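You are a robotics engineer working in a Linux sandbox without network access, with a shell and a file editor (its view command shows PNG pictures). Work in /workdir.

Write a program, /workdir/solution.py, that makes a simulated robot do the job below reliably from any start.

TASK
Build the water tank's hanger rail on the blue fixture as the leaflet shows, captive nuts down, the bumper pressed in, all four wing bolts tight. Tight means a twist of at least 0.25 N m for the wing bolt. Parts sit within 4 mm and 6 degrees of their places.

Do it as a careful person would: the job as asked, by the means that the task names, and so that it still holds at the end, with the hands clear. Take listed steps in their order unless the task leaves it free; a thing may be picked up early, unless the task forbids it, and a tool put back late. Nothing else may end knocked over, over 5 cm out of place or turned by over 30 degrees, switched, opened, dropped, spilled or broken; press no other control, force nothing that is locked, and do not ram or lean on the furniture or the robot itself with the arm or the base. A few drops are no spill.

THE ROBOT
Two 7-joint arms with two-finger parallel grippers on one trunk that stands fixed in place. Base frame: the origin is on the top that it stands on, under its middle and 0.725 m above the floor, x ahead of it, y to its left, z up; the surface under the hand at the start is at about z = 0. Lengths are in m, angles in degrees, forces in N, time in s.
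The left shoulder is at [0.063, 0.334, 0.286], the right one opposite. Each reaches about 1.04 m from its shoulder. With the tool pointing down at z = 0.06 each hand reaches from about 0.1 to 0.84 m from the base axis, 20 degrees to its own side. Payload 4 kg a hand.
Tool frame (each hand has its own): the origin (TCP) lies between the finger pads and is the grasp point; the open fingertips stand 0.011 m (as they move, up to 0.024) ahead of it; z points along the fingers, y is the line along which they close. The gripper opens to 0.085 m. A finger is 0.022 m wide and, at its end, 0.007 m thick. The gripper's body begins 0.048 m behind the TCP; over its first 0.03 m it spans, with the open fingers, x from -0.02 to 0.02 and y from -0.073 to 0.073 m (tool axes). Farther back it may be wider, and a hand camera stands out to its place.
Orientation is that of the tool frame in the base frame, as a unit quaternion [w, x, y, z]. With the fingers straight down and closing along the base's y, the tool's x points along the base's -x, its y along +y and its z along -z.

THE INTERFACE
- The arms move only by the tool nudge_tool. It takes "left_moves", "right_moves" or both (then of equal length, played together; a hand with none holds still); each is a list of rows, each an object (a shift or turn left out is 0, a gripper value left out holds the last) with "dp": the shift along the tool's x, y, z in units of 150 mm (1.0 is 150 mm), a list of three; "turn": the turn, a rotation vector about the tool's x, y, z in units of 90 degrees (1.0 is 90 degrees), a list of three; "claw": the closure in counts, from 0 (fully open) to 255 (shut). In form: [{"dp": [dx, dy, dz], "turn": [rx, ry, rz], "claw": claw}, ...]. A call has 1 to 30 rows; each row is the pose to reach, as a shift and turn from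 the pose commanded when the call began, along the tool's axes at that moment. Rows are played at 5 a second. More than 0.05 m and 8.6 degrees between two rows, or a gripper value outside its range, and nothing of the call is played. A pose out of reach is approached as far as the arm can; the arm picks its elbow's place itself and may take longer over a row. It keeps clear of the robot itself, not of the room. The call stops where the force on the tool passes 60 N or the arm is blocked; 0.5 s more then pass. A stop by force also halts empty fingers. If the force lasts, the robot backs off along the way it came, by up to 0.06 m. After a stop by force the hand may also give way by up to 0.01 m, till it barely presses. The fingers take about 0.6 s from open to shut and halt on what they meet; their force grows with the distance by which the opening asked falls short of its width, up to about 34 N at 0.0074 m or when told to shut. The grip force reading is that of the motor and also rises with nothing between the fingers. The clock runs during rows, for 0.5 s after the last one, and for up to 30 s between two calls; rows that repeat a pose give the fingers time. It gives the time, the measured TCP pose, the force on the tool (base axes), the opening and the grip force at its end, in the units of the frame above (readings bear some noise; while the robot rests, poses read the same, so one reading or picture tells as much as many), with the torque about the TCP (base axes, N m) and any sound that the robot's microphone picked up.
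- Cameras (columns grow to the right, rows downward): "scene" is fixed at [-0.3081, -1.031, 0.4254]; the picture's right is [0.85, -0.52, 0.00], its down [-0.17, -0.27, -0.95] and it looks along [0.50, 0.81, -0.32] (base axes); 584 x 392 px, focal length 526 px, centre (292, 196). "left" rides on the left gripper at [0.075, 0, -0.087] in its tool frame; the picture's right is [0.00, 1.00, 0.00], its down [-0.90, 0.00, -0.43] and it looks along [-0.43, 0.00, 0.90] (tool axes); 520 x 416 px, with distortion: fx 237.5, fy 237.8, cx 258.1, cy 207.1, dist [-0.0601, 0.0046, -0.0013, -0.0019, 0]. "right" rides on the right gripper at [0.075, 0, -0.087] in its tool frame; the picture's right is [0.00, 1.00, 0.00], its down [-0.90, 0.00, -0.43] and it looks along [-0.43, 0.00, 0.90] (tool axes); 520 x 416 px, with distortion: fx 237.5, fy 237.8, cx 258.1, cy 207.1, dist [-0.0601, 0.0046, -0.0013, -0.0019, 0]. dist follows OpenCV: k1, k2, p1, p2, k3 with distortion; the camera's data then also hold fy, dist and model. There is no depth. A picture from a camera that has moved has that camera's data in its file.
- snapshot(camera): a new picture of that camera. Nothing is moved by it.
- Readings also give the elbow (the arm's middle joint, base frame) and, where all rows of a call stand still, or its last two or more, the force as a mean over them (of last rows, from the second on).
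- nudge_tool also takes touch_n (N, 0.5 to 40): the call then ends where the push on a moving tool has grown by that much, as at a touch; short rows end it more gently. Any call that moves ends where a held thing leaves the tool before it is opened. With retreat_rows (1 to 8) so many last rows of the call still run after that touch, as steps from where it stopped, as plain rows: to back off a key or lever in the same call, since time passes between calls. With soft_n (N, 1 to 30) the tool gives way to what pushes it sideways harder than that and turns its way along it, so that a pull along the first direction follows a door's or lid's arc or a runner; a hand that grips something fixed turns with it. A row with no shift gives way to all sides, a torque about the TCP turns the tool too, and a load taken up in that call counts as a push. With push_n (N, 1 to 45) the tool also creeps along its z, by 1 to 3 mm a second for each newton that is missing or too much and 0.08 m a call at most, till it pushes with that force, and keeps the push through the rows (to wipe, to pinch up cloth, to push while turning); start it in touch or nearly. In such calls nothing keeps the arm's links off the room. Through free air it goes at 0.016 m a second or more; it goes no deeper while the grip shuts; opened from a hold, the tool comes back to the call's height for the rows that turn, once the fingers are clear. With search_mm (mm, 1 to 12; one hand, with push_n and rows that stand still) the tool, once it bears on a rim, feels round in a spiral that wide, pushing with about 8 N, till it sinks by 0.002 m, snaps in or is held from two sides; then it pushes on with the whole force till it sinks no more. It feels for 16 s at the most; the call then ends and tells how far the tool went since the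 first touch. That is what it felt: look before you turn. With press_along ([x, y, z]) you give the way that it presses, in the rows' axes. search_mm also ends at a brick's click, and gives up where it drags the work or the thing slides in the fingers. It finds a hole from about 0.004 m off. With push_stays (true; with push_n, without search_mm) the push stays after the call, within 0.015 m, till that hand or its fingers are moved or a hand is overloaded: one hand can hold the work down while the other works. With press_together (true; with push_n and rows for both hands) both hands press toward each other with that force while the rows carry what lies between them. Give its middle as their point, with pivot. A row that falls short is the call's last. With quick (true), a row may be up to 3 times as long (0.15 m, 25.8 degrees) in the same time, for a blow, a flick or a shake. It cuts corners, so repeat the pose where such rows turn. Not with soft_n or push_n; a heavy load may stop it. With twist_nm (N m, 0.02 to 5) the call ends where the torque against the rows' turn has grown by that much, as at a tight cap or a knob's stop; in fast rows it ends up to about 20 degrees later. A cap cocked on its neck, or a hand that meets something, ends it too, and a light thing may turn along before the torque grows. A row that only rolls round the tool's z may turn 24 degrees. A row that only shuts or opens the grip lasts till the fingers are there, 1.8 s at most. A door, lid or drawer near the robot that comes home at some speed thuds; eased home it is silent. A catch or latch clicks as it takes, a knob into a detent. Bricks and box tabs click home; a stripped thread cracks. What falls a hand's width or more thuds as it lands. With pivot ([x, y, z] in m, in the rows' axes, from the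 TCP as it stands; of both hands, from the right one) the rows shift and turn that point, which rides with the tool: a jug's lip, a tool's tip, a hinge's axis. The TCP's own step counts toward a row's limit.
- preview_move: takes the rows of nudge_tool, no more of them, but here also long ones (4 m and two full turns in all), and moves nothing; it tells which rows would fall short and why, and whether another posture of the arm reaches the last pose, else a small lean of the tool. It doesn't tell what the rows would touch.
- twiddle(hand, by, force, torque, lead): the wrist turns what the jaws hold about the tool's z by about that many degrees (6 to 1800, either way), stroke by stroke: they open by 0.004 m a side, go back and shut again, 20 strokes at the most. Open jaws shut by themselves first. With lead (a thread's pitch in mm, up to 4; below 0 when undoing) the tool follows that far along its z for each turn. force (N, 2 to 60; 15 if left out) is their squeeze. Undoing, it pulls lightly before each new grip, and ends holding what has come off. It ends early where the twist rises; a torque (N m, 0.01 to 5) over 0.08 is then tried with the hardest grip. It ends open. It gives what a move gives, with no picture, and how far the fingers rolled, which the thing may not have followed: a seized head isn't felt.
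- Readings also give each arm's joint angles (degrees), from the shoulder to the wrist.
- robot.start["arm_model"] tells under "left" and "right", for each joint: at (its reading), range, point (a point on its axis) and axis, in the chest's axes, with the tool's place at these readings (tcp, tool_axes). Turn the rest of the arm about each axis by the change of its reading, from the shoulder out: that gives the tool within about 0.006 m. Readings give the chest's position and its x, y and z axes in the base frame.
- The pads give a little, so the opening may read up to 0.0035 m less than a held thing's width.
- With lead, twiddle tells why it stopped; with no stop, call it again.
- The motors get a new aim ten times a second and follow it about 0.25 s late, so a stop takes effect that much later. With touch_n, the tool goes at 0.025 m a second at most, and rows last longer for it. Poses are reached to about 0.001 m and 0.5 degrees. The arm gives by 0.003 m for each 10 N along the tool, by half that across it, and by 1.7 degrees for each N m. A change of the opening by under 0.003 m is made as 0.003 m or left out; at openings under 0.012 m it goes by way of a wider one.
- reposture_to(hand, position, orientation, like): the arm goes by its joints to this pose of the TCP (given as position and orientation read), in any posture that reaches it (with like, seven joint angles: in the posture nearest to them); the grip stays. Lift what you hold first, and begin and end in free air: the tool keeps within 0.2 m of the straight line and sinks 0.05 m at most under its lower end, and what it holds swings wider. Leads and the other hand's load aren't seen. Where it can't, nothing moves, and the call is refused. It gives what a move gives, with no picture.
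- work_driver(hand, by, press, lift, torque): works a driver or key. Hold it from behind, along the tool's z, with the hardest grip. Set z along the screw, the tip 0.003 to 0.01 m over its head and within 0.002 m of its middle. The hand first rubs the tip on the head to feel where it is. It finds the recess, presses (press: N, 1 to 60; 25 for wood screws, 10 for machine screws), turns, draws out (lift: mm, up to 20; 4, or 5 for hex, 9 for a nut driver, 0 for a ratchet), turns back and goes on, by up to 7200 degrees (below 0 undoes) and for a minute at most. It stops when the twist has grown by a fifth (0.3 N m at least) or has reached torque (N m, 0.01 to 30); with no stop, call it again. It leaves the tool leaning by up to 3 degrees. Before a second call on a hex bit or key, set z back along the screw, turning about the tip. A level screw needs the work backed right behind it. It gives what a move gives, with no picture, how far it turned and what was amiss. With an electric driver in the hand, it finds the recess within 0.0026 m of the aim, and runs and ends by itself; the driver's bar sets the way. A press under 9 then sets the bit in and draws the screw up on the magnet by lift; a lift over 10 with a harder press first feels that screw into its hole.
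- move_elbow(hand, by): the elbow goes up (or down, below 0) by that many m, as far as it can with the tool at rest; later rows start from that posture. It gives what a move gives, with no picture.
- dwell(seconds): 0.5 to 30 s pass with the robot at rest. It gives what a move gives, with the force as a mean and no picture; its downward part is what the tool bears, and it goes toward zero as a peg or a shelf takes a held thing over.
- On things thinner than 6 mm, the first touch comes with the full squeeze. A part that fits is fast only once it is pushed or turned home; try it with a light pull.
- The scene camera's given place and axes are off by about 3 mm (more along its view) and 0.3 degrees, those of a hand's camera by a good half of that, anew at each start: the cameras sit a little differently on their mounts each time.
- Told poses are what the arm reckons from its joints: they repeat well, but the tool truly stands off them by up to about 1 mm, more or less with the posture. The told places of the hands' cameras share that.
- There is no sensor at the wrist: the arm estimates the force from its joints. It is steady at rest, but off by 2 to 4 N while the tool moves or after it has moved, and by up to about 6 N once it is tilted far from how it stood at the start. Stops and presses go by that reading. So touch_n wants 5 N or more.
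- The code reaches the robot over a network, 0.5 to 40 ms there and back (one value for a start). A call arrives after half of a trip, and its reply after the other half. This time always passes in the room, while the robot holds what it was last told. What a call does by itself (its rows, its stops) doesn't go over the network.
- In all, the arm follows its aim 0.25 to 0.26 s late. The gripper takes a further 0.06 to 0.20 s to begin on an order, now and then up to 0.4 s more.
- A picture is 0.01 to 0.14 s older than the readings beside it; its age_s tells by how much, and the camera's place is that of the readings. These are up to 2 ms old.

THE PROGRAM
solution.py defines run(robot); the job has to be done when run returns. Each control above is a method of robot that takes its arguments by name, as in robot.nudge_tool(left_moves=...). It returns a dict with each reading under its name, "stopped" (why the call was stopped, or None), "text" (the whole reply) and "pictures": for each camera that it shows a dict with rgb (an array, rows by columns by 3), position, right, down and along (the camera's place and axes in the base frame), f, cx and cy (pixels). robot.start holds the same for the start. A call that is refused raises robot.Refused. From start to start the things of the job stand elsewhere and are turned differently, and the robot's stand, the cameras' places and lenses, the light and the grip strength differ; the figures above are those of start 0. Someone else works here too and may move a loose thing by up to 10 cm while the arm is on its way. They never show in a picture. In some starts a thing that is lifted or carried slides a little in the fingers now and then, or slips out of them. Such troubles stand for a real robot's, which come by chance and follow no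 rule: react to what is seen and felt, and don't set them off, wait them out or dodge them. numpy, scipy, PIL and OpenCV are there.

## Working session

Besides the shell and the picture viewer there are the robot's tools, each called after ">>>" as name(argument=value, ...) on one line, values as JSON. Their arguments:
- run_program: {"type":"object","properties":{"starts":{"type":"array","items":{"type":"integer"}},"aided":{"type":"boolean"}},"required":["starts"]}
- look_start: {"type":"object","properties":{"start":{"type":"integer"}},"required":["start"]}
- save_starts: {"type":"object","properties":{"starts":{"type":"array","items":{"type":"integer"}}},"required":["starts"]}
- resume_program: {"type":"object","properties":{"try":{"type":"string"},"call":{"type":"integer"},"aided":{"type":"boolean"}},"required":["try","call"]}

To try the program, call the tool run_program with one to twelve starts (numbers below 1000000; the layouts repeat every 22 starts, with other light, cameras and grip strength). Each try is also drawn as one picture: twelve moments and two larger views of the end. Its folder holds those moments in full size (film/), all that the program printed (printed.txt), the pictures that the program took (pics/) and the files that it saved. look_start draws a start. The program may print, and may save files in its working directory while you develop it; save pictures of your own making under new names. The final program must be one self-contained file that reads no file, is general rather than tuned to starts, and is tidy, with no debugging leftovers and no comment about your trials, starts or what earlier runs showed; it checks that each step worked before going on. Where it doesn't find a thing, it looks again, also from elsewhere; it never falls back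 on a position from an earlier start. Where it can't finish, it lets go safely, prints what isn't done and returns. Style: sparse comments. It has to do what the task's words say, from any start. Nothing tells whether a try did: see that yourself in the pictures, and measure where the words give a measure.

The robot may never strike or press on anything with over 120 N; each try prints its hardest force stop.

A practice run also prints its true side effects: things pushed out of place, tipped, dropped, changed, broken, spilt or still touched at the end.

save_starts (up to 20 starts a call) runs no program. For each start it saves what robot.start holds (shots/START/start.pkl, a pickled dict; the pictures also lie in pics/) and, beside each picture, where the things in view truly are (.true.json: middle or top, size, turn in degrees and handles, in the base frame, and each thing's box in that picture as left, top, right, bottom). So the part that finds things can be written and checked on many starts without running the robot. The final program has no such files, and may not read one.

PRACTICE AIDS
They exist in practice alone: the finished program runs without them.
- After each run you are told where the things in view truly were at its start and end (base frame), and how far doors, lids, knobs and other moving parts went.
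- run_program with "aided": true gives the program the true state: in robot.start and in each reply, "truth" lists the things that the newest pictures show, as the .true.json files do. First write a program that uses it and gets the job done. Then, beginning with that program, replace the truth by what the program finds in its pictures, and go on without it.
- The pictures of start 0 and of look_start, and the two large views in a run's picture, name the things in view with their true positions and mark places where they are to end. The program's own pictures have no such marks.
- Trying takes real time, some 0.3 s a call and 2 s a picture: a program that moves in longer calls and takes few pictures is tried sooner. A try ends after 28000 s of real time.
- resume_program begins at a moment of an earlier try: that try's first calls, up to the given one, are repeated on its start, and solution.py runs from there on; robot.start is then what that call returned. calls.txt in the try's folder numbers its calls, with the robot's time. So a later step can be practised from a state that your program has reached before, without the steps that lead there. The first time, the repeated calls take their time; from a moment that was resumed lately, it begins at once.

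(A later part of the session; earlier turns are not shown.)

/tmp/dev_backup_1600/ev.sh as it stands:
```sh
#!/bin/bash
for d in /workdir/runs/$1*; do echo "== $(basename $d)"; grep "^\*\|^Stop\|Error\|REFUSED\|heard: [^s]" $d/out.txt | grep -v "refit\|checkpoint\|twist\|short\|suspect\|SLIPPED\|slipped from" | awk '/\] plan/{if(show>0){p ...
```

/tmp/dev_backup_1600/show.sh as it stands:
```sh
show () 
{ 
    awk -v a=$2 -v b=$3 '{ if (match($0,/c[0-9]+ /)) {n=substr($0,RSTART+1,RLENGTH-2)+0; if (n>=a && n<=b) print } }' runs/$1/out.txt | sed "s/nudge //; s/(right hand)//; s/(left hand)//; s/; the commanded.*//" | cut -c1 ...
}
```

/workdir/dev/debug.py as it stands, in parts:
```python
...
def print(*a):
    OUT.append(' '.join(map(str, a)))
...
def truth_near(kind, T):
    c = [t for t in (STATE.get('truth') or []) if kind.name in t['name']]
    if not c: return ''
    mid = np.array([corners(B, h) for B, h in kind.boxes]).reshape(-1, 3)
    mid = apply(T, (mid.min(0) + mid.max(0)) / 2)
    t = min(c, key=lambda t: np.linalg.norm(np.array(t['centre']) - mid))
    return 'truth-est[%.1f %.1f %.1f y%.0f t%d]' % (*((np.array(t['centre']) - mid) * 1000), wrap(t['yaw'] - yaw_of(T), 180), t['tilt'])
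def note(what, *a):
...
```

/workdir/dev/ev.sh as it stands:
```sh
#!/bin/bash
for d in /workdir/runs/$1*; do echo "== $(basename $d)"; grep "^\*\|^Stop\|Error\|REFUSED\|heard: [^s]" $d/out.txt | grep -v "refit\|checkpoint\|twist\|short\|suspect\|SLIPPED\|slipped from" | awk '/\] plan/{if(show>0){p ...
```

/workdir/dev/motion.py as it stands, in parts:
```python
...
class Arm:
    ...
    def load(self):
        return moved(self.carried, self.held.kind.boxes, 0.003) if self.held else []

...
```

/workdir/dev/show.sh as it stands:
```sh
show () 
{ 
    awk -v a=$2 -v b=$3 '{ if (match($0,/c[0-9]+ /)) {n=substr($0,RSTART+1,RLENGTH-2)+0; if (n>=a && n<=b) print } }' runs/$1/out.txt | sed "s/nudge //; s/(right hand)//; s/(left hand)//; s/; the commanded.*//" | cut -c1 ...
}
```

```bash
cd /workdir; sed -i 's/grep -v "refit/grep -v "light\\|refit/' dev/ev.sh; dev/ev.sh 046 135 | grep -v "square\|\] plan" | head -150
```

```text
== 046_start121
[c202 p39] draw pad (441.3 150.9 0.0|91.8 t0.0) left (464.4 151.7 25.5|1.8 t143.0) [-0.035 -0.001  0.   ]
[c499 p93] wings (209.1 -140.2 79.3|165.2 t0.2) 0.5354
[c587 p95] wings (210.2 -230.5 80.0|-150.0 t0.6) 0.5613
[c675 p97] wings (210.1 -49.6 79.0|106.1 t0.0) 0.6294
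[c761 p99] wings (210.4 -322.0 76.3|-29.8 t0.2) 0.4015
[c762 p99] TROUBLE a wing bolt is not in its place
[c784 p105] found wing bolt (208.4 -320.0 85.8|-9.0 t2.3) met 0.75 views 3 [-0.3 0.1 0.1 y-0 t2]
[c823 p112] found wing bolt (209.8 -318.0 85.6|170.9 t0.0) met 0.73 views 3 [-0.8 -0.0 0.4 y0 t2]
[c854 p119] found wing bolt (174.1 -238.4 16.3|-95.9 t71.3) met 0.65 views 3 [38.7 3.7 56.3 y89 t8]
[c864 p122] found wing bolt (214.3 -324.1 81.3|20.6 t155.2) met 0.52 views 3 [-0.9 3.6 -5.8 y-35 t8]
[c897 p131] found wing bolt (172.0 -234.2 20.0|-176.9 t90.6) met 0.42 views 3 [40.6 9.2 51.0 y-10 t8]
[c918 p137] found wing bolt (213.5 -314.3 84.6|-18.8 t18.6) met 0.63 views 3 [-0.8 -6.1 0.1 y5 t8]
[c921 p137] TROUBLE a place could not be looked at
[c954 p146] found wing bolt (173.0 -234.0 18.8|-177.3 t89.7) met 0.48 views 3 [39.8 8.9 52.3 y-10 t8]
[c975 p152] found wing bolt (215.8 -320.1 64.9|175.6 t177.1) met 0.67 views 3 [-3.7 1.3 10.1 y-10 t8]
[c987 p155] found wing bolt (173.9 -233.6 11.1|-167.6 t83.6) met 0.63 views 3 [38.9 8.6 60.5 y-19 t8]
[c1008 p161] found wing bolt (212.4 -319.1 84.5|-14.1 t12.2) met 0.66 views 3 [0.6 0.1 0.4 y0 t8]
[c1047 p168] found wing bolt (216.0 -319.5 84.5|-13.6 t0.0) met 0.69 views 3 [-3.0 0.5 0.5 y-0 t6]
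[c1077 p175] found wing bolt (211.0 -319.8 77.0|-21.0 t0.0) met 0.72 views 3 [-1.0 -0.2 1.0 y-0 t0]
[c1097 p180] wings (211.0 -320.1 79.8|-20.6 t0.4) 0.5684
[c1189 p180] TROUBLE the fingers missed the wings of a bolt
[c1197 p182] wings (210.6 -320.9 70.8|-61.0 t0.1) 0.5754
[c1203 p182] TROUBLE the fingers missed the wings of a bolt
[c1211 p184] wings (210.3 -320.7 71.0|-61.7 t0.3) 0.5090
[c1220 p184] TROUBLE the fingers missed the wings of a bolt
[c1230 p186] wings (210.2 -320.9 69.8|-60.7 t0.3) 0.5897
[c1239 p186] TROUBLE the fingers missed the wings of a bolt
[c1239 p186] EXC Traceback (most recent call last):
Stopped: too many tries with a wing bolt
== 046_start122
[c118 p26] found plate (59.1 569.2 25.5|122.4 t0.0) met 0.94 views 3 [-0.1 -0.2 -0.7 y1 t0]
[c173 p36] TROUBLE a rail is not where it should be
[c196 p42] found rail (374.0 170.6 3.0|81.4 t180.0) met 1.00 views 3 [0.0 0.4 -0.0 y-0 t0]
[c198 p42] relay rail right lean -12 grip 50 from (374.0 170.6 3.0|81.4 t180.0) to (209.7 215.2 46.0|-90.0 t0.0)
  c207 reposture_to REFUSED it found no way there; nothing moved
  c210 reposture_to REFUSED it found no way there; nothing moved
  c211 reposture_to REFUSED it found no way there; nothing moved
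[c225 p44] TROUBLE a rail is not where it should be
[c246 p50] found rail (374.4 170.9 3.0|81.2 t180.0) met 1.00 views 3 [-0.4 0.1 -0.0 y-0 t0]
[c248 p50] relay rail right lean 44 grip 50 from (374.4 170.9 3.0|81.2 t180.0) to (209.7 215.2 46.0|-90.0 t0.0)
  c259 reposture_to REFUSED it found no way there; nothing moved
  c270 reposture_to REFUSED it found no way there; nothing moved
[c277 p52] TROUBLE a rail is not where it should be
[c298 p58] found rail (373.1 163.7 3.0|80.8 t180.0) met 1.00 views 3 [-0.1 0.3 -0.0 y0 t0]
[c300 p58] relay rail left lean -44 grip 50 from (373.1 163.7 3.0|80.8 t180.0) to (350.0 215.2 15.0|90.0 t0.0)
  c312 reposture_to REFUSED it found no way there; nothing moved
[c344 p62] TROUBLE a place could not be looked at
[c349 p63] TROUBLE a rail is not where it should be
[c372 p69] found rail (350.4 215.9 3.0|90.1 t180.0) met 0.93 views 3 [0.6 1.1 -0.0 y-0 t180]
[c373 p69] relay rail right lean -22 grip 50 from (350.4 215.9 3.0|90.1 t180.0) to (209.7 215.2 46.0|-90.0 t0.0)
  c382 reposture_to REFUSED it found no way there; nothing moved
[c735 p128] wings (210.0 171.1 77.3|135.4 t0.3) 0.6700
[c823 p130] wings (210.1 260.3 77.7|92.3 t0.6) 0.6605
[c915 p132] wings (210.1 81.2 76.9|29.2 t0.5) 0.6777
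[c999 p134] wings (209.2 350.7 77.3|-28.6 t0.2) 0.6770
== 046_start124
[c113 p26] found plate (91.7 609.3 25.2|88.3 t0.0) met 0.92 views 3 [0.3 0.7 -0.5 y-0 t0]
[c220 p44] draw pad (431.5 518.8 0.0|104.4 t0.0) left (458.0 525.6 25.5|14.4 t158.0) [-0.034 -0.009  0.   ]
[c518 p95] wings (210.7 168.9 77.2|74.9 t0.3) 0.7050
[c599 p97] wings (210.0 259.0 75.6|71.2 t0.3) 0.6400
[c685 p99] wings (210.4 78.5 77.2|56.7 t0.2) 0.6800
[c764 p101] wings (210.4 350.9 73.5|-25.2 t0.1) 0.2261
[c765 p101] TROUBLE a wing bolt is not in its place
[c787 p107] found wing bolt (206.2 483.2 11.9|83.0 t108.2) met 0.57 views 3 [-0.5 0.1 -0.4 y-1 t110]
[c807 p113] found wing bolt (207.7 483.1 9.7|82.9 t111.5) met 0.54 views 3 [-2.1 0.2 1.5 y-1 t110]
[c817 p116] found wing bolt (472.5 530.4 14.5|-47.2 t64.1) met 0.23 views 3 [-275.9 -47.2 0.7 y-51 t110]
[c827 p119] found wing bolt (496.0 570.3 24.4|-133.3 t40.7) met 0.17 views 3 [-298.2 -85.9 -7.6 y35 t110]
[c852 p125] found wing bolt (207.1 483.1 13.0|82.5 t117.5) met 0.57 views 3 [-1.7 0.2 -2.3 y-0 t110]
[c872 p131] found wing bolt (170.6 165.7 17.7|-175.7 t87.8) met 0.53 views 3 [39.4 9.2 46.5 y38 t0]
[c894 p137] found wing bolt (173.5 257.8 17.4|157.2 t80.9) met 0.51 views 3 [36.5 7.1 47.4 y51 t0]
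[c904 p140] found wing bolt (173.6 162.3 17.0|150.6 t74.5) met 0.58 views 3 [36.4 12.5 48.3 y71 t0]
[c917 p143] found wing bolt (172.4 213.2 13.4|-62.8 t86.1) met 0.53 views 3 [37.3 41.8 50.9 y-89 t0]
[c938 p149] found wing bolt (497.0 675.7 17.1|157.6 t100.6) met 0.21 views 3 [-295.4 -186.8 -5.0 y-76 t110]
[c948 p152] found wing bolt (490.1 596.9 24.0|106.8 t162.5) met 0.23 views 3 [-287.6 -112.8 -15.7 y-25 t110]
[c991 p164] found wing bolt (175.4 168.6 19.3|-100.9 t70.7) met 0.58 views 3 [35.0 -3.3 46.4 y-37 t0]
[c1020 p172] found wing bolt (168.9 -397.8 14.3|164.1 t70.6) met 0.36 views 2 [35.4 477.9 51.4 y32 t0]
[c1042 p178] found wing bolt (173.3 163.9 11.9|-176.8 t88.2) met 0.59 views 3 [36.6 11.1 52.3 y39 t0]
[c1063 p184] found wing bolt (175.2 204.2 18.1|97.0 t72.9) met 0.58 views 3 [35.1 -29.5 47.4 y-55 t0]
[c1076 p187] found wing bolt (173.2 213.2 12.4|-7.2 t85.9) met 0.52 views 3 [36.7 41.9 51.9 y35 t0]
[c1087 p190] found wing bolt (172.6 163.7 12.8|172.1 t86.0) met 0.56 views 3 [37.2 11.3 51.6 y50 t0]
[c1113 p196] found wing bolt (175.8 218.5 23.6|122.3 t64.3) met 0.55 views 3 [34.6 -44.0 42.6 y-80 t0]
[c1124 p199] found wing bolt (175.2 204.2 17.4|98.2 t72.9) met 0.52 views 3 [35.1 -29.4 48.1 y-56 t0]
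[c1126 p199] EXC Traceback (most recent call last):
Stopped: there is no way to handle a wing bolt
== 046_start129
[c341 p66] TROUBLE a bush does not lie right
[c362 p72] found bush (209.6 -321.6 61.7|51.0 t0.0) met 0.84 views 3 [0.4 0.6 2.8 y-81 t7]
[c555 p114] found wing bolt (209.7 -49.7 76.7|-14.5 t0.0) met 0.64 views 3 [1.3 -90.3 1.3 y-1 t0]
[c565 p117] found wing bolt (170.4 -140.4 15.6|-8.7 t87.2) met 0.51 views 3 [40.3 -4.6 57.7 y-6 t0]
[c595 p125] wings (209.9 -138.1 77.1|164.1 t0.4) 0.6910
[c681 p127] wings (210.4 -229.9 79.2|-153.5 t0.2) 0.7349
[c764 p129] wings (210.0 -49.4 79.0|-15.7 t0.1) 0.7092
[c850 p131] wings (209.2 -319.2 78.0|179.4 t0.1) 0.6823
== 046_start130
[c207 p38] searched -0.0001
[c210 p39] draw pad (419.8 156.0 0.0|91.3 t0.0) left (450.0 156.7 24.7|-178.7 t168.0) [-0.035 -0.001  0.   ]
[c236 p43] searched -0.0001
[c463 p86] found wing bolt (219.6 -548.6 40.3|-96.2 t0.0) met 0.66 views 3 [0.4 0.6 0.7 y0 t0]
[c473 p89] found wing bolt (219.6 -548.5 40.2|84.0 t0.0) met 0.66 views 3 [0.4 0.5 0.8 y-0 t0]
[c483 p92] found wing bolt (212.5 -608.8 46.0|99.3 t32.2) met 0.35 views 3 [4.0 10.0 -5.8 y-13 t0]
[c565 p109] wings (210.0 -140.1 78.3|164.8 t0.3) 0.6079
[c656 p111] wings (210.0 -228.7 79.5|-150.7 t0.5) 0.6183
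[c742 p113] wings (209.3 -49.0 78.8|-149.8 t0.3) 0.5946
[c840 p115] wings (209.4 -319.8 78.3|74.6 t0.3) 0.6836
== 046_start137
[c172 p33] searched 0.0013
[c194 p36] searched -0.0022
[c197 p37] draw pad (440.3 152.1 0.0|92.3 t0.0) left (462.8 153.1 29.9|2.3 t150.0) [-0.035 -0.001  0.   ]
[c231 p41] searched -0.0017
[c490 p88] wings (209.5 -229.3 76.0|-149.6 t0.4) 0.6129
[c578 p90] wings (209.2 -139.4 76.0|178.6 t0.3) 0.5609
[c668 p92] wings (209.7 -48.8 76.5|-137.5 t0.0) 0.5363
[c752 p94] wings (209.5 -319.7 76.1|75.1 t0.3) 0.7095
```

```bash
cd /workdir; cat dev/jolt.py; grep "^\*" runs/046_start124/out.txt | awk '/plan bush/{f=1} f' | head -75 | sed 's/truth-est//; s/ cost.*//' | cut -c1-150
```

```text
import pickle,sys,glob,re,numpy as np
for f in sorted(sum([glob.glob('/workdir/runs/%s*/log.pkl'%p) for p in sys.argv[1:]],[])):
    try: L=pickle.load(open(f,'rb'))
    except Exception as e: continue
    out=open(f.replace('log.pkl','out.txt')).read().split('\n')
    plans=[(int(re.search(r'\[c(\d+)',o).group(1)),o.split('] ')[1][:34]+o[o.find(' to '):][:22]) for o in out if '] plan ' in o]
    prev=None
    for i,l in enumerate(L):
        T=l['truth']
        if not T: continue
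        on=[x for x in T if abs(x['centre'][0]-.21)<.02 and .033<x['centre'][2]<.08 and min(abs(x['centre'][1]-.215),abs(x['centre'][1]+.185))<.15 and 'board' not in x['name'] and not ('bolt' in x['name'] and x['centre'][2]<.05)]
        if prev:
            ch=[]
            for p in prev:
                c=[x for x in T if x['name']==p['name']]
                if not c: continue
                x=min(c,key=lambda x:np.linalg.norm(np.array(x['centre'])-p['centre']))
                d=np.linalg.norm(np.array(x['centre'])-p['centre'])*1000; dy=abs((x['yaw']-p['yaw']+90)%180-90)
                if d<30 and (d>1.5 or dy>3): ch.append('%s %.0f/%.0f'%(p['name'].split()[-1],d,dy))
                elif d>30 and any(x['centre'][2]<.03 and x['tilt']>20 for x in c): ch.append(p['name'].split()[-1]+' GONE')
            if ch and l['call']<max(p[0] for p in plans)+30:
                print(f.split('/')[3],'p%d c%d'%(i,l['call']),[p for p in plans if p[0]<l['call']][-1][1],'|',ch)
        prev=on
* [c339 p63] plan bush right lean -12 grip 24 from (134.9 -139.9 30.0|85.6 t0.0) to (210.2 349.6 61.0|-15.1 t0.0)
* [c344 p64] refit bush (136.6 -139.4 30.0|85.6 t0.0) d(1.7 0.5 0.0|0.0 0.0 0.0) met 0.88 n66 [-0.6 0.4 0.5 y0 t0]
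* [c352 p65] refit bush (210.0 348.7 106.2|-15.0 t0.1) d(-0.4 -0.8 0.6|-0.0 -0.0 0.0) met 0.60 n52 [0.0 1.3 0.3 y1 t0]
* [c352 p65] refit bush (210.0 349.4 105.9|-15.0 t0.1) d(-0.3 -0.1 0.3|-0.0 -0.0 0.0) met 0.58 n53 [-0.0 0.6 0.6 y1 t0]
* [c352 p65] refit bracket (210.1 303.9 57.0|-90.1 t0.0) d(-0.0 -0.6 0.0|0.0 0.0 -0.1) met 0.94 n198 [-0.1 1.1 0.0 y0 t0]
* [c353 p65] short 0.0127
* [c356 p66] refit bush (210.5 348.2 60.2|-15.1 t1.9) d(0.3 -1.4 -0.8|1.5 1.2 0.0) met 0.92 n66 [0.5 0.8 1.3 y1 t0]
* checkpoint 356
* [c356 p66] plan bush right lean -12 grip 24 from (139.1 -86.1 30.0|85.6 t0.0) to (210.1 259.6 61.0|44.9 t0.0)
* [c361 p67] refit bush (139.9 -86.4 30.0|85.6 t0.0) d(0.9 -0.3 0.0|0.0 0.0 0.0) met 0.82 n69 [0.1 1.4 0.5 y0 t0]
* [c369 p68] refit bush (210.1 259.3 105.8|45.0 t0.2) d(0.2 -0.6 -0.5|0.1 0.2 -0.0) met 0.51 n55 [-0.1 0.7 0.7 y3 t0]
* [c369 p68] refit bush (209.5 259.1 104.9|45.0 t0.1) d(-0.4 -0.7 -1.4|-0.0 -0.0 0.0) met 0.49 n55 [0.5 0.9 1.6 y3 t0]
* [c369 p68] refit bracket (210.4 303.3 57.0|-90.1 t0.0) d(0.2 -1.3 0.0|0.0 0.0 -0.0) met 0.83 n163 [-0.4 1.7 0.0 y0 t0]
* [c370 p68] short 0.0128
* [c373 p69] refit bush (210.6 258.0 60.5|44.9 t1.2) d(0.5 -1.5 -0.5|1.2 -0.2 0.0) met 0.93 n69 [0.4 0.9 1.0 y8 t0]
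* checkpoint 373
* [c373 p69] plan bush left lean 0 grip 24 from (130.8 -193.7 30.0|85.6 t0.0) to (209.8 79.6 61.0|149.9 t0.0)
* [c381 p70] refit bush (131.6 -192.4 30.0|85.6 t0.0) d(0.8 1.4 0.0|0.0 0.0 0.0) met 0.94 n69 [0.4 -0.6 0.5 y0 t0]
* [c389 p71] refit bush (209.6 79.5 106.3|149.8 t0.2) d(-0.1 -0.3 -0.1|-0.0 0.1 0.0) met 0.69 n52 [0.4 0.5 0.2 y0 t0]
* [c389 p71] refit bush (209.4 79.5 106.0|149.8 t0.2) d(-0.3 -0.3 -0.4|-0.0 0.1 0.0) met 0.72 n52 [0.6 0.5 0.5 y0 t0]
* [c389 p71] refit bracket (209.4 124.8 57.0|88.9 t0.0) d(-0.5 0.2 0.0|0.0 0.0 -1.0) met 0.90 n178 [0.6 0.2 0.0 y0 t0]
* [c390 p71] short 0.0132
* [c393 p72] refit bush (208.6 79.4 61.2|149.9 t1.6) d(-1.3 -0.2 0.2|-0.3 1.6 -0.0) met 0.97 n69 [0.4 -0.4 0.3 y0 t0]
* checkpoint 393
* [c393 p72] plan bush left lean -12 grip 24 from (143.2 -32.2 30.0|85.6 t0.0) to (210.0 169.6 61.0|59.9 t0.0)
* [c398 p73] refit bush (143.2 -31.3 30.0|85.6 t0.0) d(0.0 0.9 0.0|0.0 0.0 0.0) met 0.93 n66 [0.8 0.3 0.5 y0 t0]
* [c406 p74] refit bush (209.4 169.4 106.1|60.2 t0.2) d(-0.2 -0.3 -0.0|-0.1 -0.3 -0.0) met 0.53 n51 [0.6 -0.4 0.4 y-0 t0]
* [c406 p74] refit bush (209.4 169.4 106.0|60.2 t0.3) d(-0.2 -0.3 -0.1|-0.1 -0.4 0.0) met 0.53 n51 [0.6 -0.4 0.5 y-0 t0]
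* [c406 p74] refit bracket (209.4 124.5 57.0|89.1 t0.0) d(-0.5 -0.1 0.0|0.0 0.0 -0.8) met 0.77 n187 [0.6 0.5 0.0 y-0 t0]
* [c407 p74] short 0.0133
* [c410 p75] refit bush (210.4 169.6 61.0|59.9 t0.5) d(0.4 0.1 -0.0|0.4 0.3 -0.0) met 0.97 n66 [0.6 0.4 0.5 y-3 t0]
* [c421 p78] refit bush (208.4 79.6 61.5|149.9 t1.2) d(-1.4 0.0 0.5|-1.2 -0.2 0.0) met 0.93 n135 [0.6 -0.6 -0.0 y0 t0]
* [c421 p78] refit bush (210.0 349.1 61.7|-15.1 t1.6) d(-0.1 -0.5 0.7|1.6 0.0 0.0) met 0.92 n131 [1.0 -0.1 -0.2 y1 t0]
* [c421 p78] refit bush (210.3 259.5 61.5|44.9 t0.9) d(0.2 -0.1 0.5|0.6 -0.6 0.0) met 0.92 n200 [0.7 -0.5 -0.0 y8 t0]
* [c421 p78] refit bush (210.6 170.0 61.5|59.9 t1.2) d(0.7 0.4 0.5|1.1 -0.3 0.0) met 0.96 n201 [0.4 0.0 0.0 y-3 t0]
* checkpoint 421
* [c421 p78] plan wing bolt right lean -12 grip 4 from (196.8 -144.6 41.0|85.6 t0.0) to (210.2 349.6 78.0|-30.1 t0.0)
* [c426 p79] refit wing bolt (199.1 -144.2 41.0|85.4 t0.0) d(2.3 0.4 0.0|0.0 0.0 -0.2) met 0.82 n112 [-1.1 0.2 -0.0 y1 t0]
* [c434 p80] refit wing bolt (210.0 350.0 126.4|-30.2 t0.2) d(0.2 0.6 0.1|0.1 0.1 0.0) met 0.65 n67 [0.0 0.0 0.6 y0 t1]
* [c434 p80] refit wing bolt (210.1 349.9 126.6|-30.2 t0.1) d(0.3 0.5 0.3|0.0 0.1 0.0) met 0.66 n67 [-0.1 0.1 0.4 y0 t1]
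* [c434 p80] refit bush (211.2 347.8 61.0|-15.1 t0.0) d(1.0 -1.7 0.0|0.0 0.0 0.0) met 1.00 n67 [-0.2 1.2 0.5 y1 t0]
* [c436 p80] short 0.0036
* [c439 p81] refit wing bolt (210.3 349.7 77.8|-31.2 t1.8) d(0.1 0.1 -0.2|1.3 1.2 -1.1) met 0.83 n109 [-0.2 1.2 0.1 y0 t0]
* checkpoint 439
* [c439 p81] plan wing bolt right lean 0 grip 4 from (205.0 -37.0 41.0|85.6 t0.0) to (210.1 259.6 78.0|74.9 t0.0)
* [c443 p82] refit wing bolt (206.7 -36.7 41.0|85.0 t0.0) d(1.7 0.2 0.0|0.0 0.0 -0.6) met 0.77 n111 [-0.7 0.7 -0.0 y1 t0]
* [c451 p83] refit wing bolt (209.6 259.5 125.4|75.0 t0.4) d(-0.3 0.3 -0.1|0.2 -0.0 0.0) met 0.55 n59 [0.3 -0.6 0.6 y-0 t1]
* [c451 p83] refit wing bolt (209.6 259.5 126.6|75.0 t0.7) d(-0.2 0.3 1.2|0.4 -0.1 0.0) met 0.61 n59 [0.3 -0.5 -0.6 y-0 t1]
* [c451 p83] refit bush (211.3 258.7 61.0|44.9 t0.0) d(1.3 -0.9 0.0|0.0 0.0 -0.0) met 0.91 n66 [-0.3 0.3 0.5 y8 t0]
* [c453 p83] short 0.0041
* [c456 p84] refit wing bolt (210.5 259.3 77.5|74.7 t3.3) d(0.4 -0.3 -0.5|3.2 1.0 -0.2) met 0.86 n109 [-0.4 -0.5 0.4 y0 t0]
* checkpoint 456
* [c456 p84] plan wing bolt left lean 0 grip 4 from (192.6 -198.5 41.0|85.6 t0.0) to (209.8 79.6 78.0|59.9 t0.0)
* [c463 p85] refit wing bolt (193.9 -197.6 41.0|85.0 t0.0) d(1.3 0.9 0.0|0.0 0.0 -0.6) met 0.74 n110 [0.1 -0.4 -0.0 y1 t0]
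* [c471 p86] refit wing bolt (209.7 80.6 125.7|59.9 t0.1) d(-0.3 0.2 0.1|-0.1 0.1 0.0) met 0.59 n58 [1.3 -0.6 0.3 y0 t1]
* [c471 p86] refit wing bolt (209.6 80.4 126.4|59.9 t0.2) d(-0.4 0.0 0.8|-0.3 0.2 -0.0) met 0.66 n58 [1.4 -0.4 -0.4 y0 t1]
* [c471 p86] refit bush (208.8 79.9 61.0|149.9 t0.0) d(-1.0 0.4 0.0|0.0 0.0 0.0) met 0.98 n64 [0.2 -0.9 0.5 y0 t0]
* [c473 p86] short 0.0044
* [c476 p87] refit wing bolt (210.0 80.0 78.0|60.1 t3.3) d(0.1 0.4 0.0|0.7 -3.2 0.1) met 0.71 n108 [-1.3 -0.0 -0.0 y-0 t0]
* checkpoint 476
* [c476 p87] plan wing bolt right lean 0 grip 4 from (200.9 -90.8 41.0|85.6 t0.0) to (210.0 169.6 78.0|74.9 t0.0)
* [c482 p88] refit wing bolt (203.1 -90.8 41.0|85.6 t0.0) d(2.2 -0.0 0.0|0.0 0.0 -0.0) met 0.79 n110 [-1.1 0.8 -0.0 y0 t0]
* [c490 p89] refit wing bolt (210.4 169.4 125.4|74.9 t0.6) d(0.7 0.1 -0.1|0.5 -0.1 -0.0) met 0.61 n61 [-1.4 0.5 0.6 y0 t1]
* [c490 p89] refit wing bolt (210.4 169.1 123.9|74.9 t0.3) d(0.7 -0.2 -1.6|0.1 -0.0 0.0) met 0.60 n61 [-1.4 0.9 2.1 y0 t1]
* [c490 p89] refit bush (211.7 169.0 61.0|59.9 t0.0) d(1.7 -0.6 0.0|0.0 0.0 0.0) met 0.95 n64 [-0.7 1.0 0.5 y-3 t0]
* [c492 p89] short 0.0044
* [c495 p90] refit wing bolt (210.3 169.3 78.0|74.3 t2.2) d(0.4 -0.3 0.0|0.3 2.2 -0.6) met 0.86 n108 [-0.1 0.7 -0.0 y1 t0]
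* [c508 p93] refit wing bolt (209.1 81.1 77.7|59.8 t3.1) d(-0.8 1.6 -0.3|2.1 -2.3 -0.2) met 0.70 n178 [-0.3 -1.3 0.2 y0 t0]
* [c508 p93] refit wing bolt (209.8 349.7 78.6|-31.0 t3.4) d(-0.4 0.1 0.6|-2.7 -2.0 -1.0) met 0.63 n187 [0.0 1.6 -0.6 y0 t0]
* [c508 p93] refit wing bolt (209.7 169.4 77.9|73.8 t1.6) d(-0.2 -0.2 -0.1|-1.0 -1.3 -1.1) met 0.72 n283 [0.2 0.7 0.1 y1 t0]
* [c508 p93] refit wing bolt (210.0 259.1 77.4|74.7 t0.8) d(-0.0 -0.5 -0.6|0.2 -0.8 -0.3) met 0.67 n270 [-0.1 -0.1 0.6 y0 t0]
* checkpoint 508
* [c518 p95] wings (210.7 168.9 77.2|74.9 t0.3) 0.7050
* [c588 p95] twist 0.6100 (210.0 169.9 109.1|37.6 t179.8) (209.4 169.7 68.9|40.9 t0.0)
* checkpoint 590
```

```bash
cd /workdir; cat > /tmp/t3.py <<'E'
import pickle,sys
L=pickle.load(open('/workdir/runs/%s/log.pkl'%sys.argv[1],'rb'))
for i in range(int(sys.argv[2]),int(sys.argv[3])):
    l=L[i]; print(i,l['call'],' '.join('%s(%.0f %.0f %.1f y%.0f t%.0f)'%(t['name'].split()[-1][:4],*[1000*c for c in t['centre']],t['yaw'],t['tilt']) for t in l['truth'] if any(k in t['name'] for k in sys.argv[4].split(','))))
E
python3 /tmp/t3.py 046_start124 93 103 bolt,bush,bracket; grep -n "heard" runs/046_start124/out.txt | cut -c1-220; . dev/show.sh; show 046_start124 590 625 150
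```

```text
93 508 brac(210 125 74.0 y-91 t0) brac(210 305 74.0 y90 t0) bush(211 169 61.0 y-123 t0) bush(210 259 61.0 y-127 t0) bush(210 350 61.0 y167 t0) bush(209 80 61.0 y-30 t0) bolt(210 259 73.0 y-105 t0) bolt(210 170 73.0 y-105 t0) bolt(210 351 73.0 y149 t0) bolt(209 80 73.0 y-120 t0)
94 515 brac(210 125 74.0 y-91 t0) brac(210 305 74.0 y90 t0) bush(211 169 61.0 y-123 t0) bush(210 259 61.0 y-127 t0) bush(210 350 61.0 y167 t0) bush(209 80 61.0 y-30 t0) bolt(210 259 73.0 y-105 t0) bolt(210 170 73.0 y-105 t0) bolt(210 351 73.0 y149 t0) bolt(209 80 73.0 y-120 t0)
95 518 brac(210 125 74.0 y-91 t0) brac(210 305 74.0 y90 t0) bush(211 169 61.0 y-123 t0) bush(210 259 61.0 y-127 t0) bush(210 350 61.0 y167 t0) bush(209 80 61.0 y-30 t0) bolt(210 259 73.0 y-105 t0) bolt(210 170 73.0 y-105 t0) bolt(210 351 73.0 y149 t0) bolt(209 80 73.0 y-120 t0)
96 596 brac(209 124 74.0 y-90 t0) brac(210 305 74.0 y90 t0) bush(210 170 60.0 y-134 t0) bush(210 259 61.0 y-135 t0) bush(210 350 61.0 y165 t0) bush(210 80 60.0 y-32 t0) bolt(210 260 73.0 y-107 t0) bolt(210 170 64.0 y-141 t0) bolt(210 351 73.0 y149 t0) bolt(211 80 73.0 y-122 t0)
97 599 brac(209 124 74.0 y-90 t0) brac(210 305 74.0 y90 t0) bush(210 170 60.0 y-134 t0) bush(210 259 61.0 y-135 t0) bush(210 350 61.0 y165 t0) bush(210 80 60.0 y-32 t0) bolt(210 260 73.0 y-107 t0) bolt(210 170 64.0 y-141 t0) bolt(210 351 73.0 y149 t0) bolt(211 80 73.0 y-122 t0)
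98 682 brac(210 125 74.0 y-90 t0) brac(210 305 74.0 y92 t0) bush(211 170 60.0 y-133 t0) bush(211 260 60.0 y-133 t0) bush(269 650 -715.0 y-106 t65) bush(210 79 60.0 y-14 t0) bolt(210 260 64.0 y-152 t0) bolt(210 170 64.0 y-138 t0) bolt(201 484 13.0 y-98 t110) bolt(209 79 73.0 y-124 t0)
99 685 brac(210 125 74.0 y-90 t0) brac(210 305 74.0 y92 t0) bush(211 170 60.0 y-133 t0) bush(211 260 60.0 y-133 t0) bush(269 650 -715.0 y-106 t65) bush(210 79 60.0 y-14 t0) bolt(210 260 64.0 y-152 t0) bolt(210 170 64.0 y-138 t0) bolt(201 484 13.0 y-98 t110) bolt(209 79 73.0 y-124 t0)
100 761 brac(210 125 74.0 y-90 t0) brac(210 305 74.0 y92 t0) bush(211 170 60.0 y-133 t0) bush(211 260 60.0 y-133 t0) bush(269 650 -715.0 y-106 t65) bush(210 80 60.0 y-14 t0) bolt(210 260 64.0 y-152 t0) bolt(210 170 64.0 y-138 t0) bolt(201 484 13.0 y-98 t110) bolt(209 80 64.0 y-164 t0)
101 764 brac(210 125 74.0 y-90 t0) brac(210 305 74.0 y92 t0) bush(211 170 60.0 y-133 t0) bush(211 260 60.0 y-133 t0) bush(269 650 -715.0 y-106 t65) bush(210 80 60.0 y-14 t0) bolt(210 260 64.0 y-152 t0) bolt(210 170 64.0 y-138 t0) bolt(201 484 13.0 y-98 t110) bolt(209 80 64.0 y-164 t0)
102 771 brac(210 125 74.0 y-90 t0) brac(210 305 74.0 y92 t0) bush(211 170 60.0 y-133 t0) bush(211 260 60.0 y-133 t0) bush(269 650 -715.0 y-106 t65) bush(210 80 60.0 y-14 t0) bolt(210 260 64.0 y-152 t0) bolt(210 170 64.0 y-138 t0) bolt(201 484 13.0 y-98 t110) bolt(209 80 64.0 y-164 t0)
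187:  heard key 'snap'
188:  c197 t491 nudge r {'push_n': 45} p[210.2, 215.9, 72.7] f[-5.0, -15.0, 46.0] m[-0.57, 0.05, -0.07] w24.0 g30  heard: snap
675:  c631 t1336 nudge r {'twist_nm': 0.4, 'push_n': 4} p[210.7, 258.8, 113.0] f[-0.0, -2.0, 5.0] m[0.12, -0.12, -0.04] w4.4 g27  heard: thud, thud, thud, thud
  c590 t1248 r  p[209.7, 169.9, 141.8] f[-1.0, 2.0, -1.0] m[-0.07, -0.03, -0.21] w20.1 g0  
  c591 t1249 r  p[209.6, 169.9, 141.8] f[-1.0, 1.0, -1.0] m[-0.06, -0.02, -0.22] w20.1 g0  
  c592 t1251 repos r  p[213.2, 201.0, 168.4] f[0.0, 1.0, -0.0] m[0.0, 0.11, -0.22] w20.1 g0  
  c593 t1252 repos r  p[209.4, 259.9, 146.9] f[-1.0, 2.0, 0.0] m[-0.07, -0.24, -0.28] w20.1 g0  
  c594 t1254 r  p[209.6, 259.5, 147.1] f[-1.0, 2.0, 2.0] m[-0.11, -0.16, -0.13] w20.1 g0  
  c595 t1255 r  p[209.5, 259.4, 148.0] f[-2.0, 2.0, 2.0] m[-0.2, -0.22, -0.19] w20.1 g0  
  c597 t1256 r  p[210.0, 259.6, 148.0] f[-1.0, 3.0, 0.0] m[-0.36, -0.15, -0.22] w20.1 g0  
  c598 t1257 r  p[209.8, 259.6, 148.2] f[-2.0, 3.0, 0.0] m[-0.39, -0.18, -0.22] w20.1 g0  
* [c599 p97] wings (210.0 259.0 75.6|71.2 t0.3) 0.6400
  c600 t1259 r  p[209.7, 259.5, 147.7] f[-1.0, 2.0, 1.0] m[-0.22, -0.07, -0.13] w20.1 g0  
  c601 t1260 r  p[209.7, 259.5, 147.9] f[-1.0, 2.0, 1.0] m[-0.22, -0.08, -0.13] w20.1 g0  
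  c602 t1262 r {'touch_n': 10} p[210.0, 258.9, 118.9] f[-2.0, 3.0, 0.0] m[-0.31, -0.16, -0.14] w20.1 g0  
  c603 t1263 r  p[210.1, 258.9, 119.0] f[-2.0, 2.0, 0.0] m[-0.27, -0.18, -0.18] w4.4 g27  
  c604 t1269 r {'twist_nm': 0.4, 'push_n': 4} p[210.3, 259.9, 118.1] f[-2.0, -0.0, 4.0] m[-0.01, -0.15, -0.06] w4.4 g27  
  c605 t1270 r  p[210.2, 259.6, 116.8] f[-1.0, 2.0, 0.0] m[-0.32, -0.03, -0.19] w47.9 g0  
  c606 t1274 r  p[210.0, 259.6, 116.6] f[-2.0, 3.0, -0.0] m[-0.39, -0.19, -0.1] w47.9 g0  
  c607 t1275 r  p[210.0, 259.7, 118.1] f[-1.0, 2.0, -1.0] m[-0.28, -0.07, -0.05] w47.9 g0  
  c608 t1276 r  p[210.0, 259.5, 118.5] f[2.0, 3.0, 1.0] m[-0.32, 0.1, -0.21] w4.4 g27  
  c609 t1282 r {'twist_nm': 0.4, 'push_n': 4} p[209.7, 259.3, 117.6] f[-1.0, 2.0, 4.0] m[-0.26, -0.15, -0.04] w4.4 g26  
  c610 t1283 r  p[209.8, 259.3, 116.3] f[-1.0, 2.0, 1.0] m[-0.22, -0.07, -0.12] w47.9 g0  
  c611 t1287 r  p[209.6, 259.1, 116.0] f[-4.0, 1.0, 1.0] m[-0.03, -0.42, -0.15] w47.9 g0  
  c612 t1288 r  p[209.8, 259.8, 117.5] f[-3.0, 3.0, 2.0] m[-0.41, -0.37, -0.11] w47.9 g0  
  c613 t1289 r  p[209.7, 259.7, 117.2] f[-2.0, 2.0, 2.0] m[-0.31, -0.19, -0.03] w4.4 g27  
  c614 t1295 r {'twist_nm': 0.4, 'push_n': 4} p[209.7, 259.1, 116.0] f[-2.0, -1.0, 4.0] m[-0.14, -0.07, -0.02] w4.4 g26  
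  c615 t1296 r  p[209.6, 260.2, 115.2] f[-1.0, 1.0, 2.0] m[0.03, -0.15, -0.16] w47.9 g0  
  c616 t1300 r  p[209.2, 259.6, 114.9] f[-0.0, 2.0, -1.0] m[-0.15, 0.12, -0.15] w47.9 g0  
  c617 t1300 r  p[209.9, 259.2, 117.1] f[1.0, 1.0, 1.0] m[-0.12, 0.15, -0.06] w47.9 g0  
  c618 t1302 r  p[209.8, 259.2, 116.9] f[1.0, 1.0, 0.0] m[-0.16, 0.17, -0.09] w4.4 g27  
  c619 t1307 r {'twist_nm': 0.4, 'push_n': 4} p[209.1, 259.7, 114.0] f[-5.0, 2.0, 4.0] m[-0.19, -0.1, -0.11] w4.4 g26  
  c620 t1310 r  p[209.1, 259.9, 113.7] f[-2.0, 2.0, 0.0] m[-0.29, -0.17, -0.21] w47.9 g0  
  c621 t1314 r  p[210.1, 259.2, 112.7] f[1.0, 2.0, -0.0] m[-0.12, 0.16, -0.07] w47.9 g0  
  c622 t1315 r  p[209.3, 259.9, 114.7] f[0.0, 2.0, 2.0] m[-0.21, 0.03, -0.11] w47.9 g0  
  c623 t1316 r  p[210.2, 259.1, 114.9] f[-2.0, 0.0, 3.0] m[0.05, -0.19, -0.15] w47.9 g0  
  c624 t1317 r  p[209.8, 259.1, 114.8] f[-2.0, 1.0, 2.0] m[-0.01, -0.12, -0.11] w4.4 g27  
  c625 t1322 r {'twist_nm': 0.4, 'push_n': 4} p[209.6, 260.2, 113.6] f[-3.0, 2.0, 3.0] m[-0.09, 0.02, -0.05] w4.4 g27  
```

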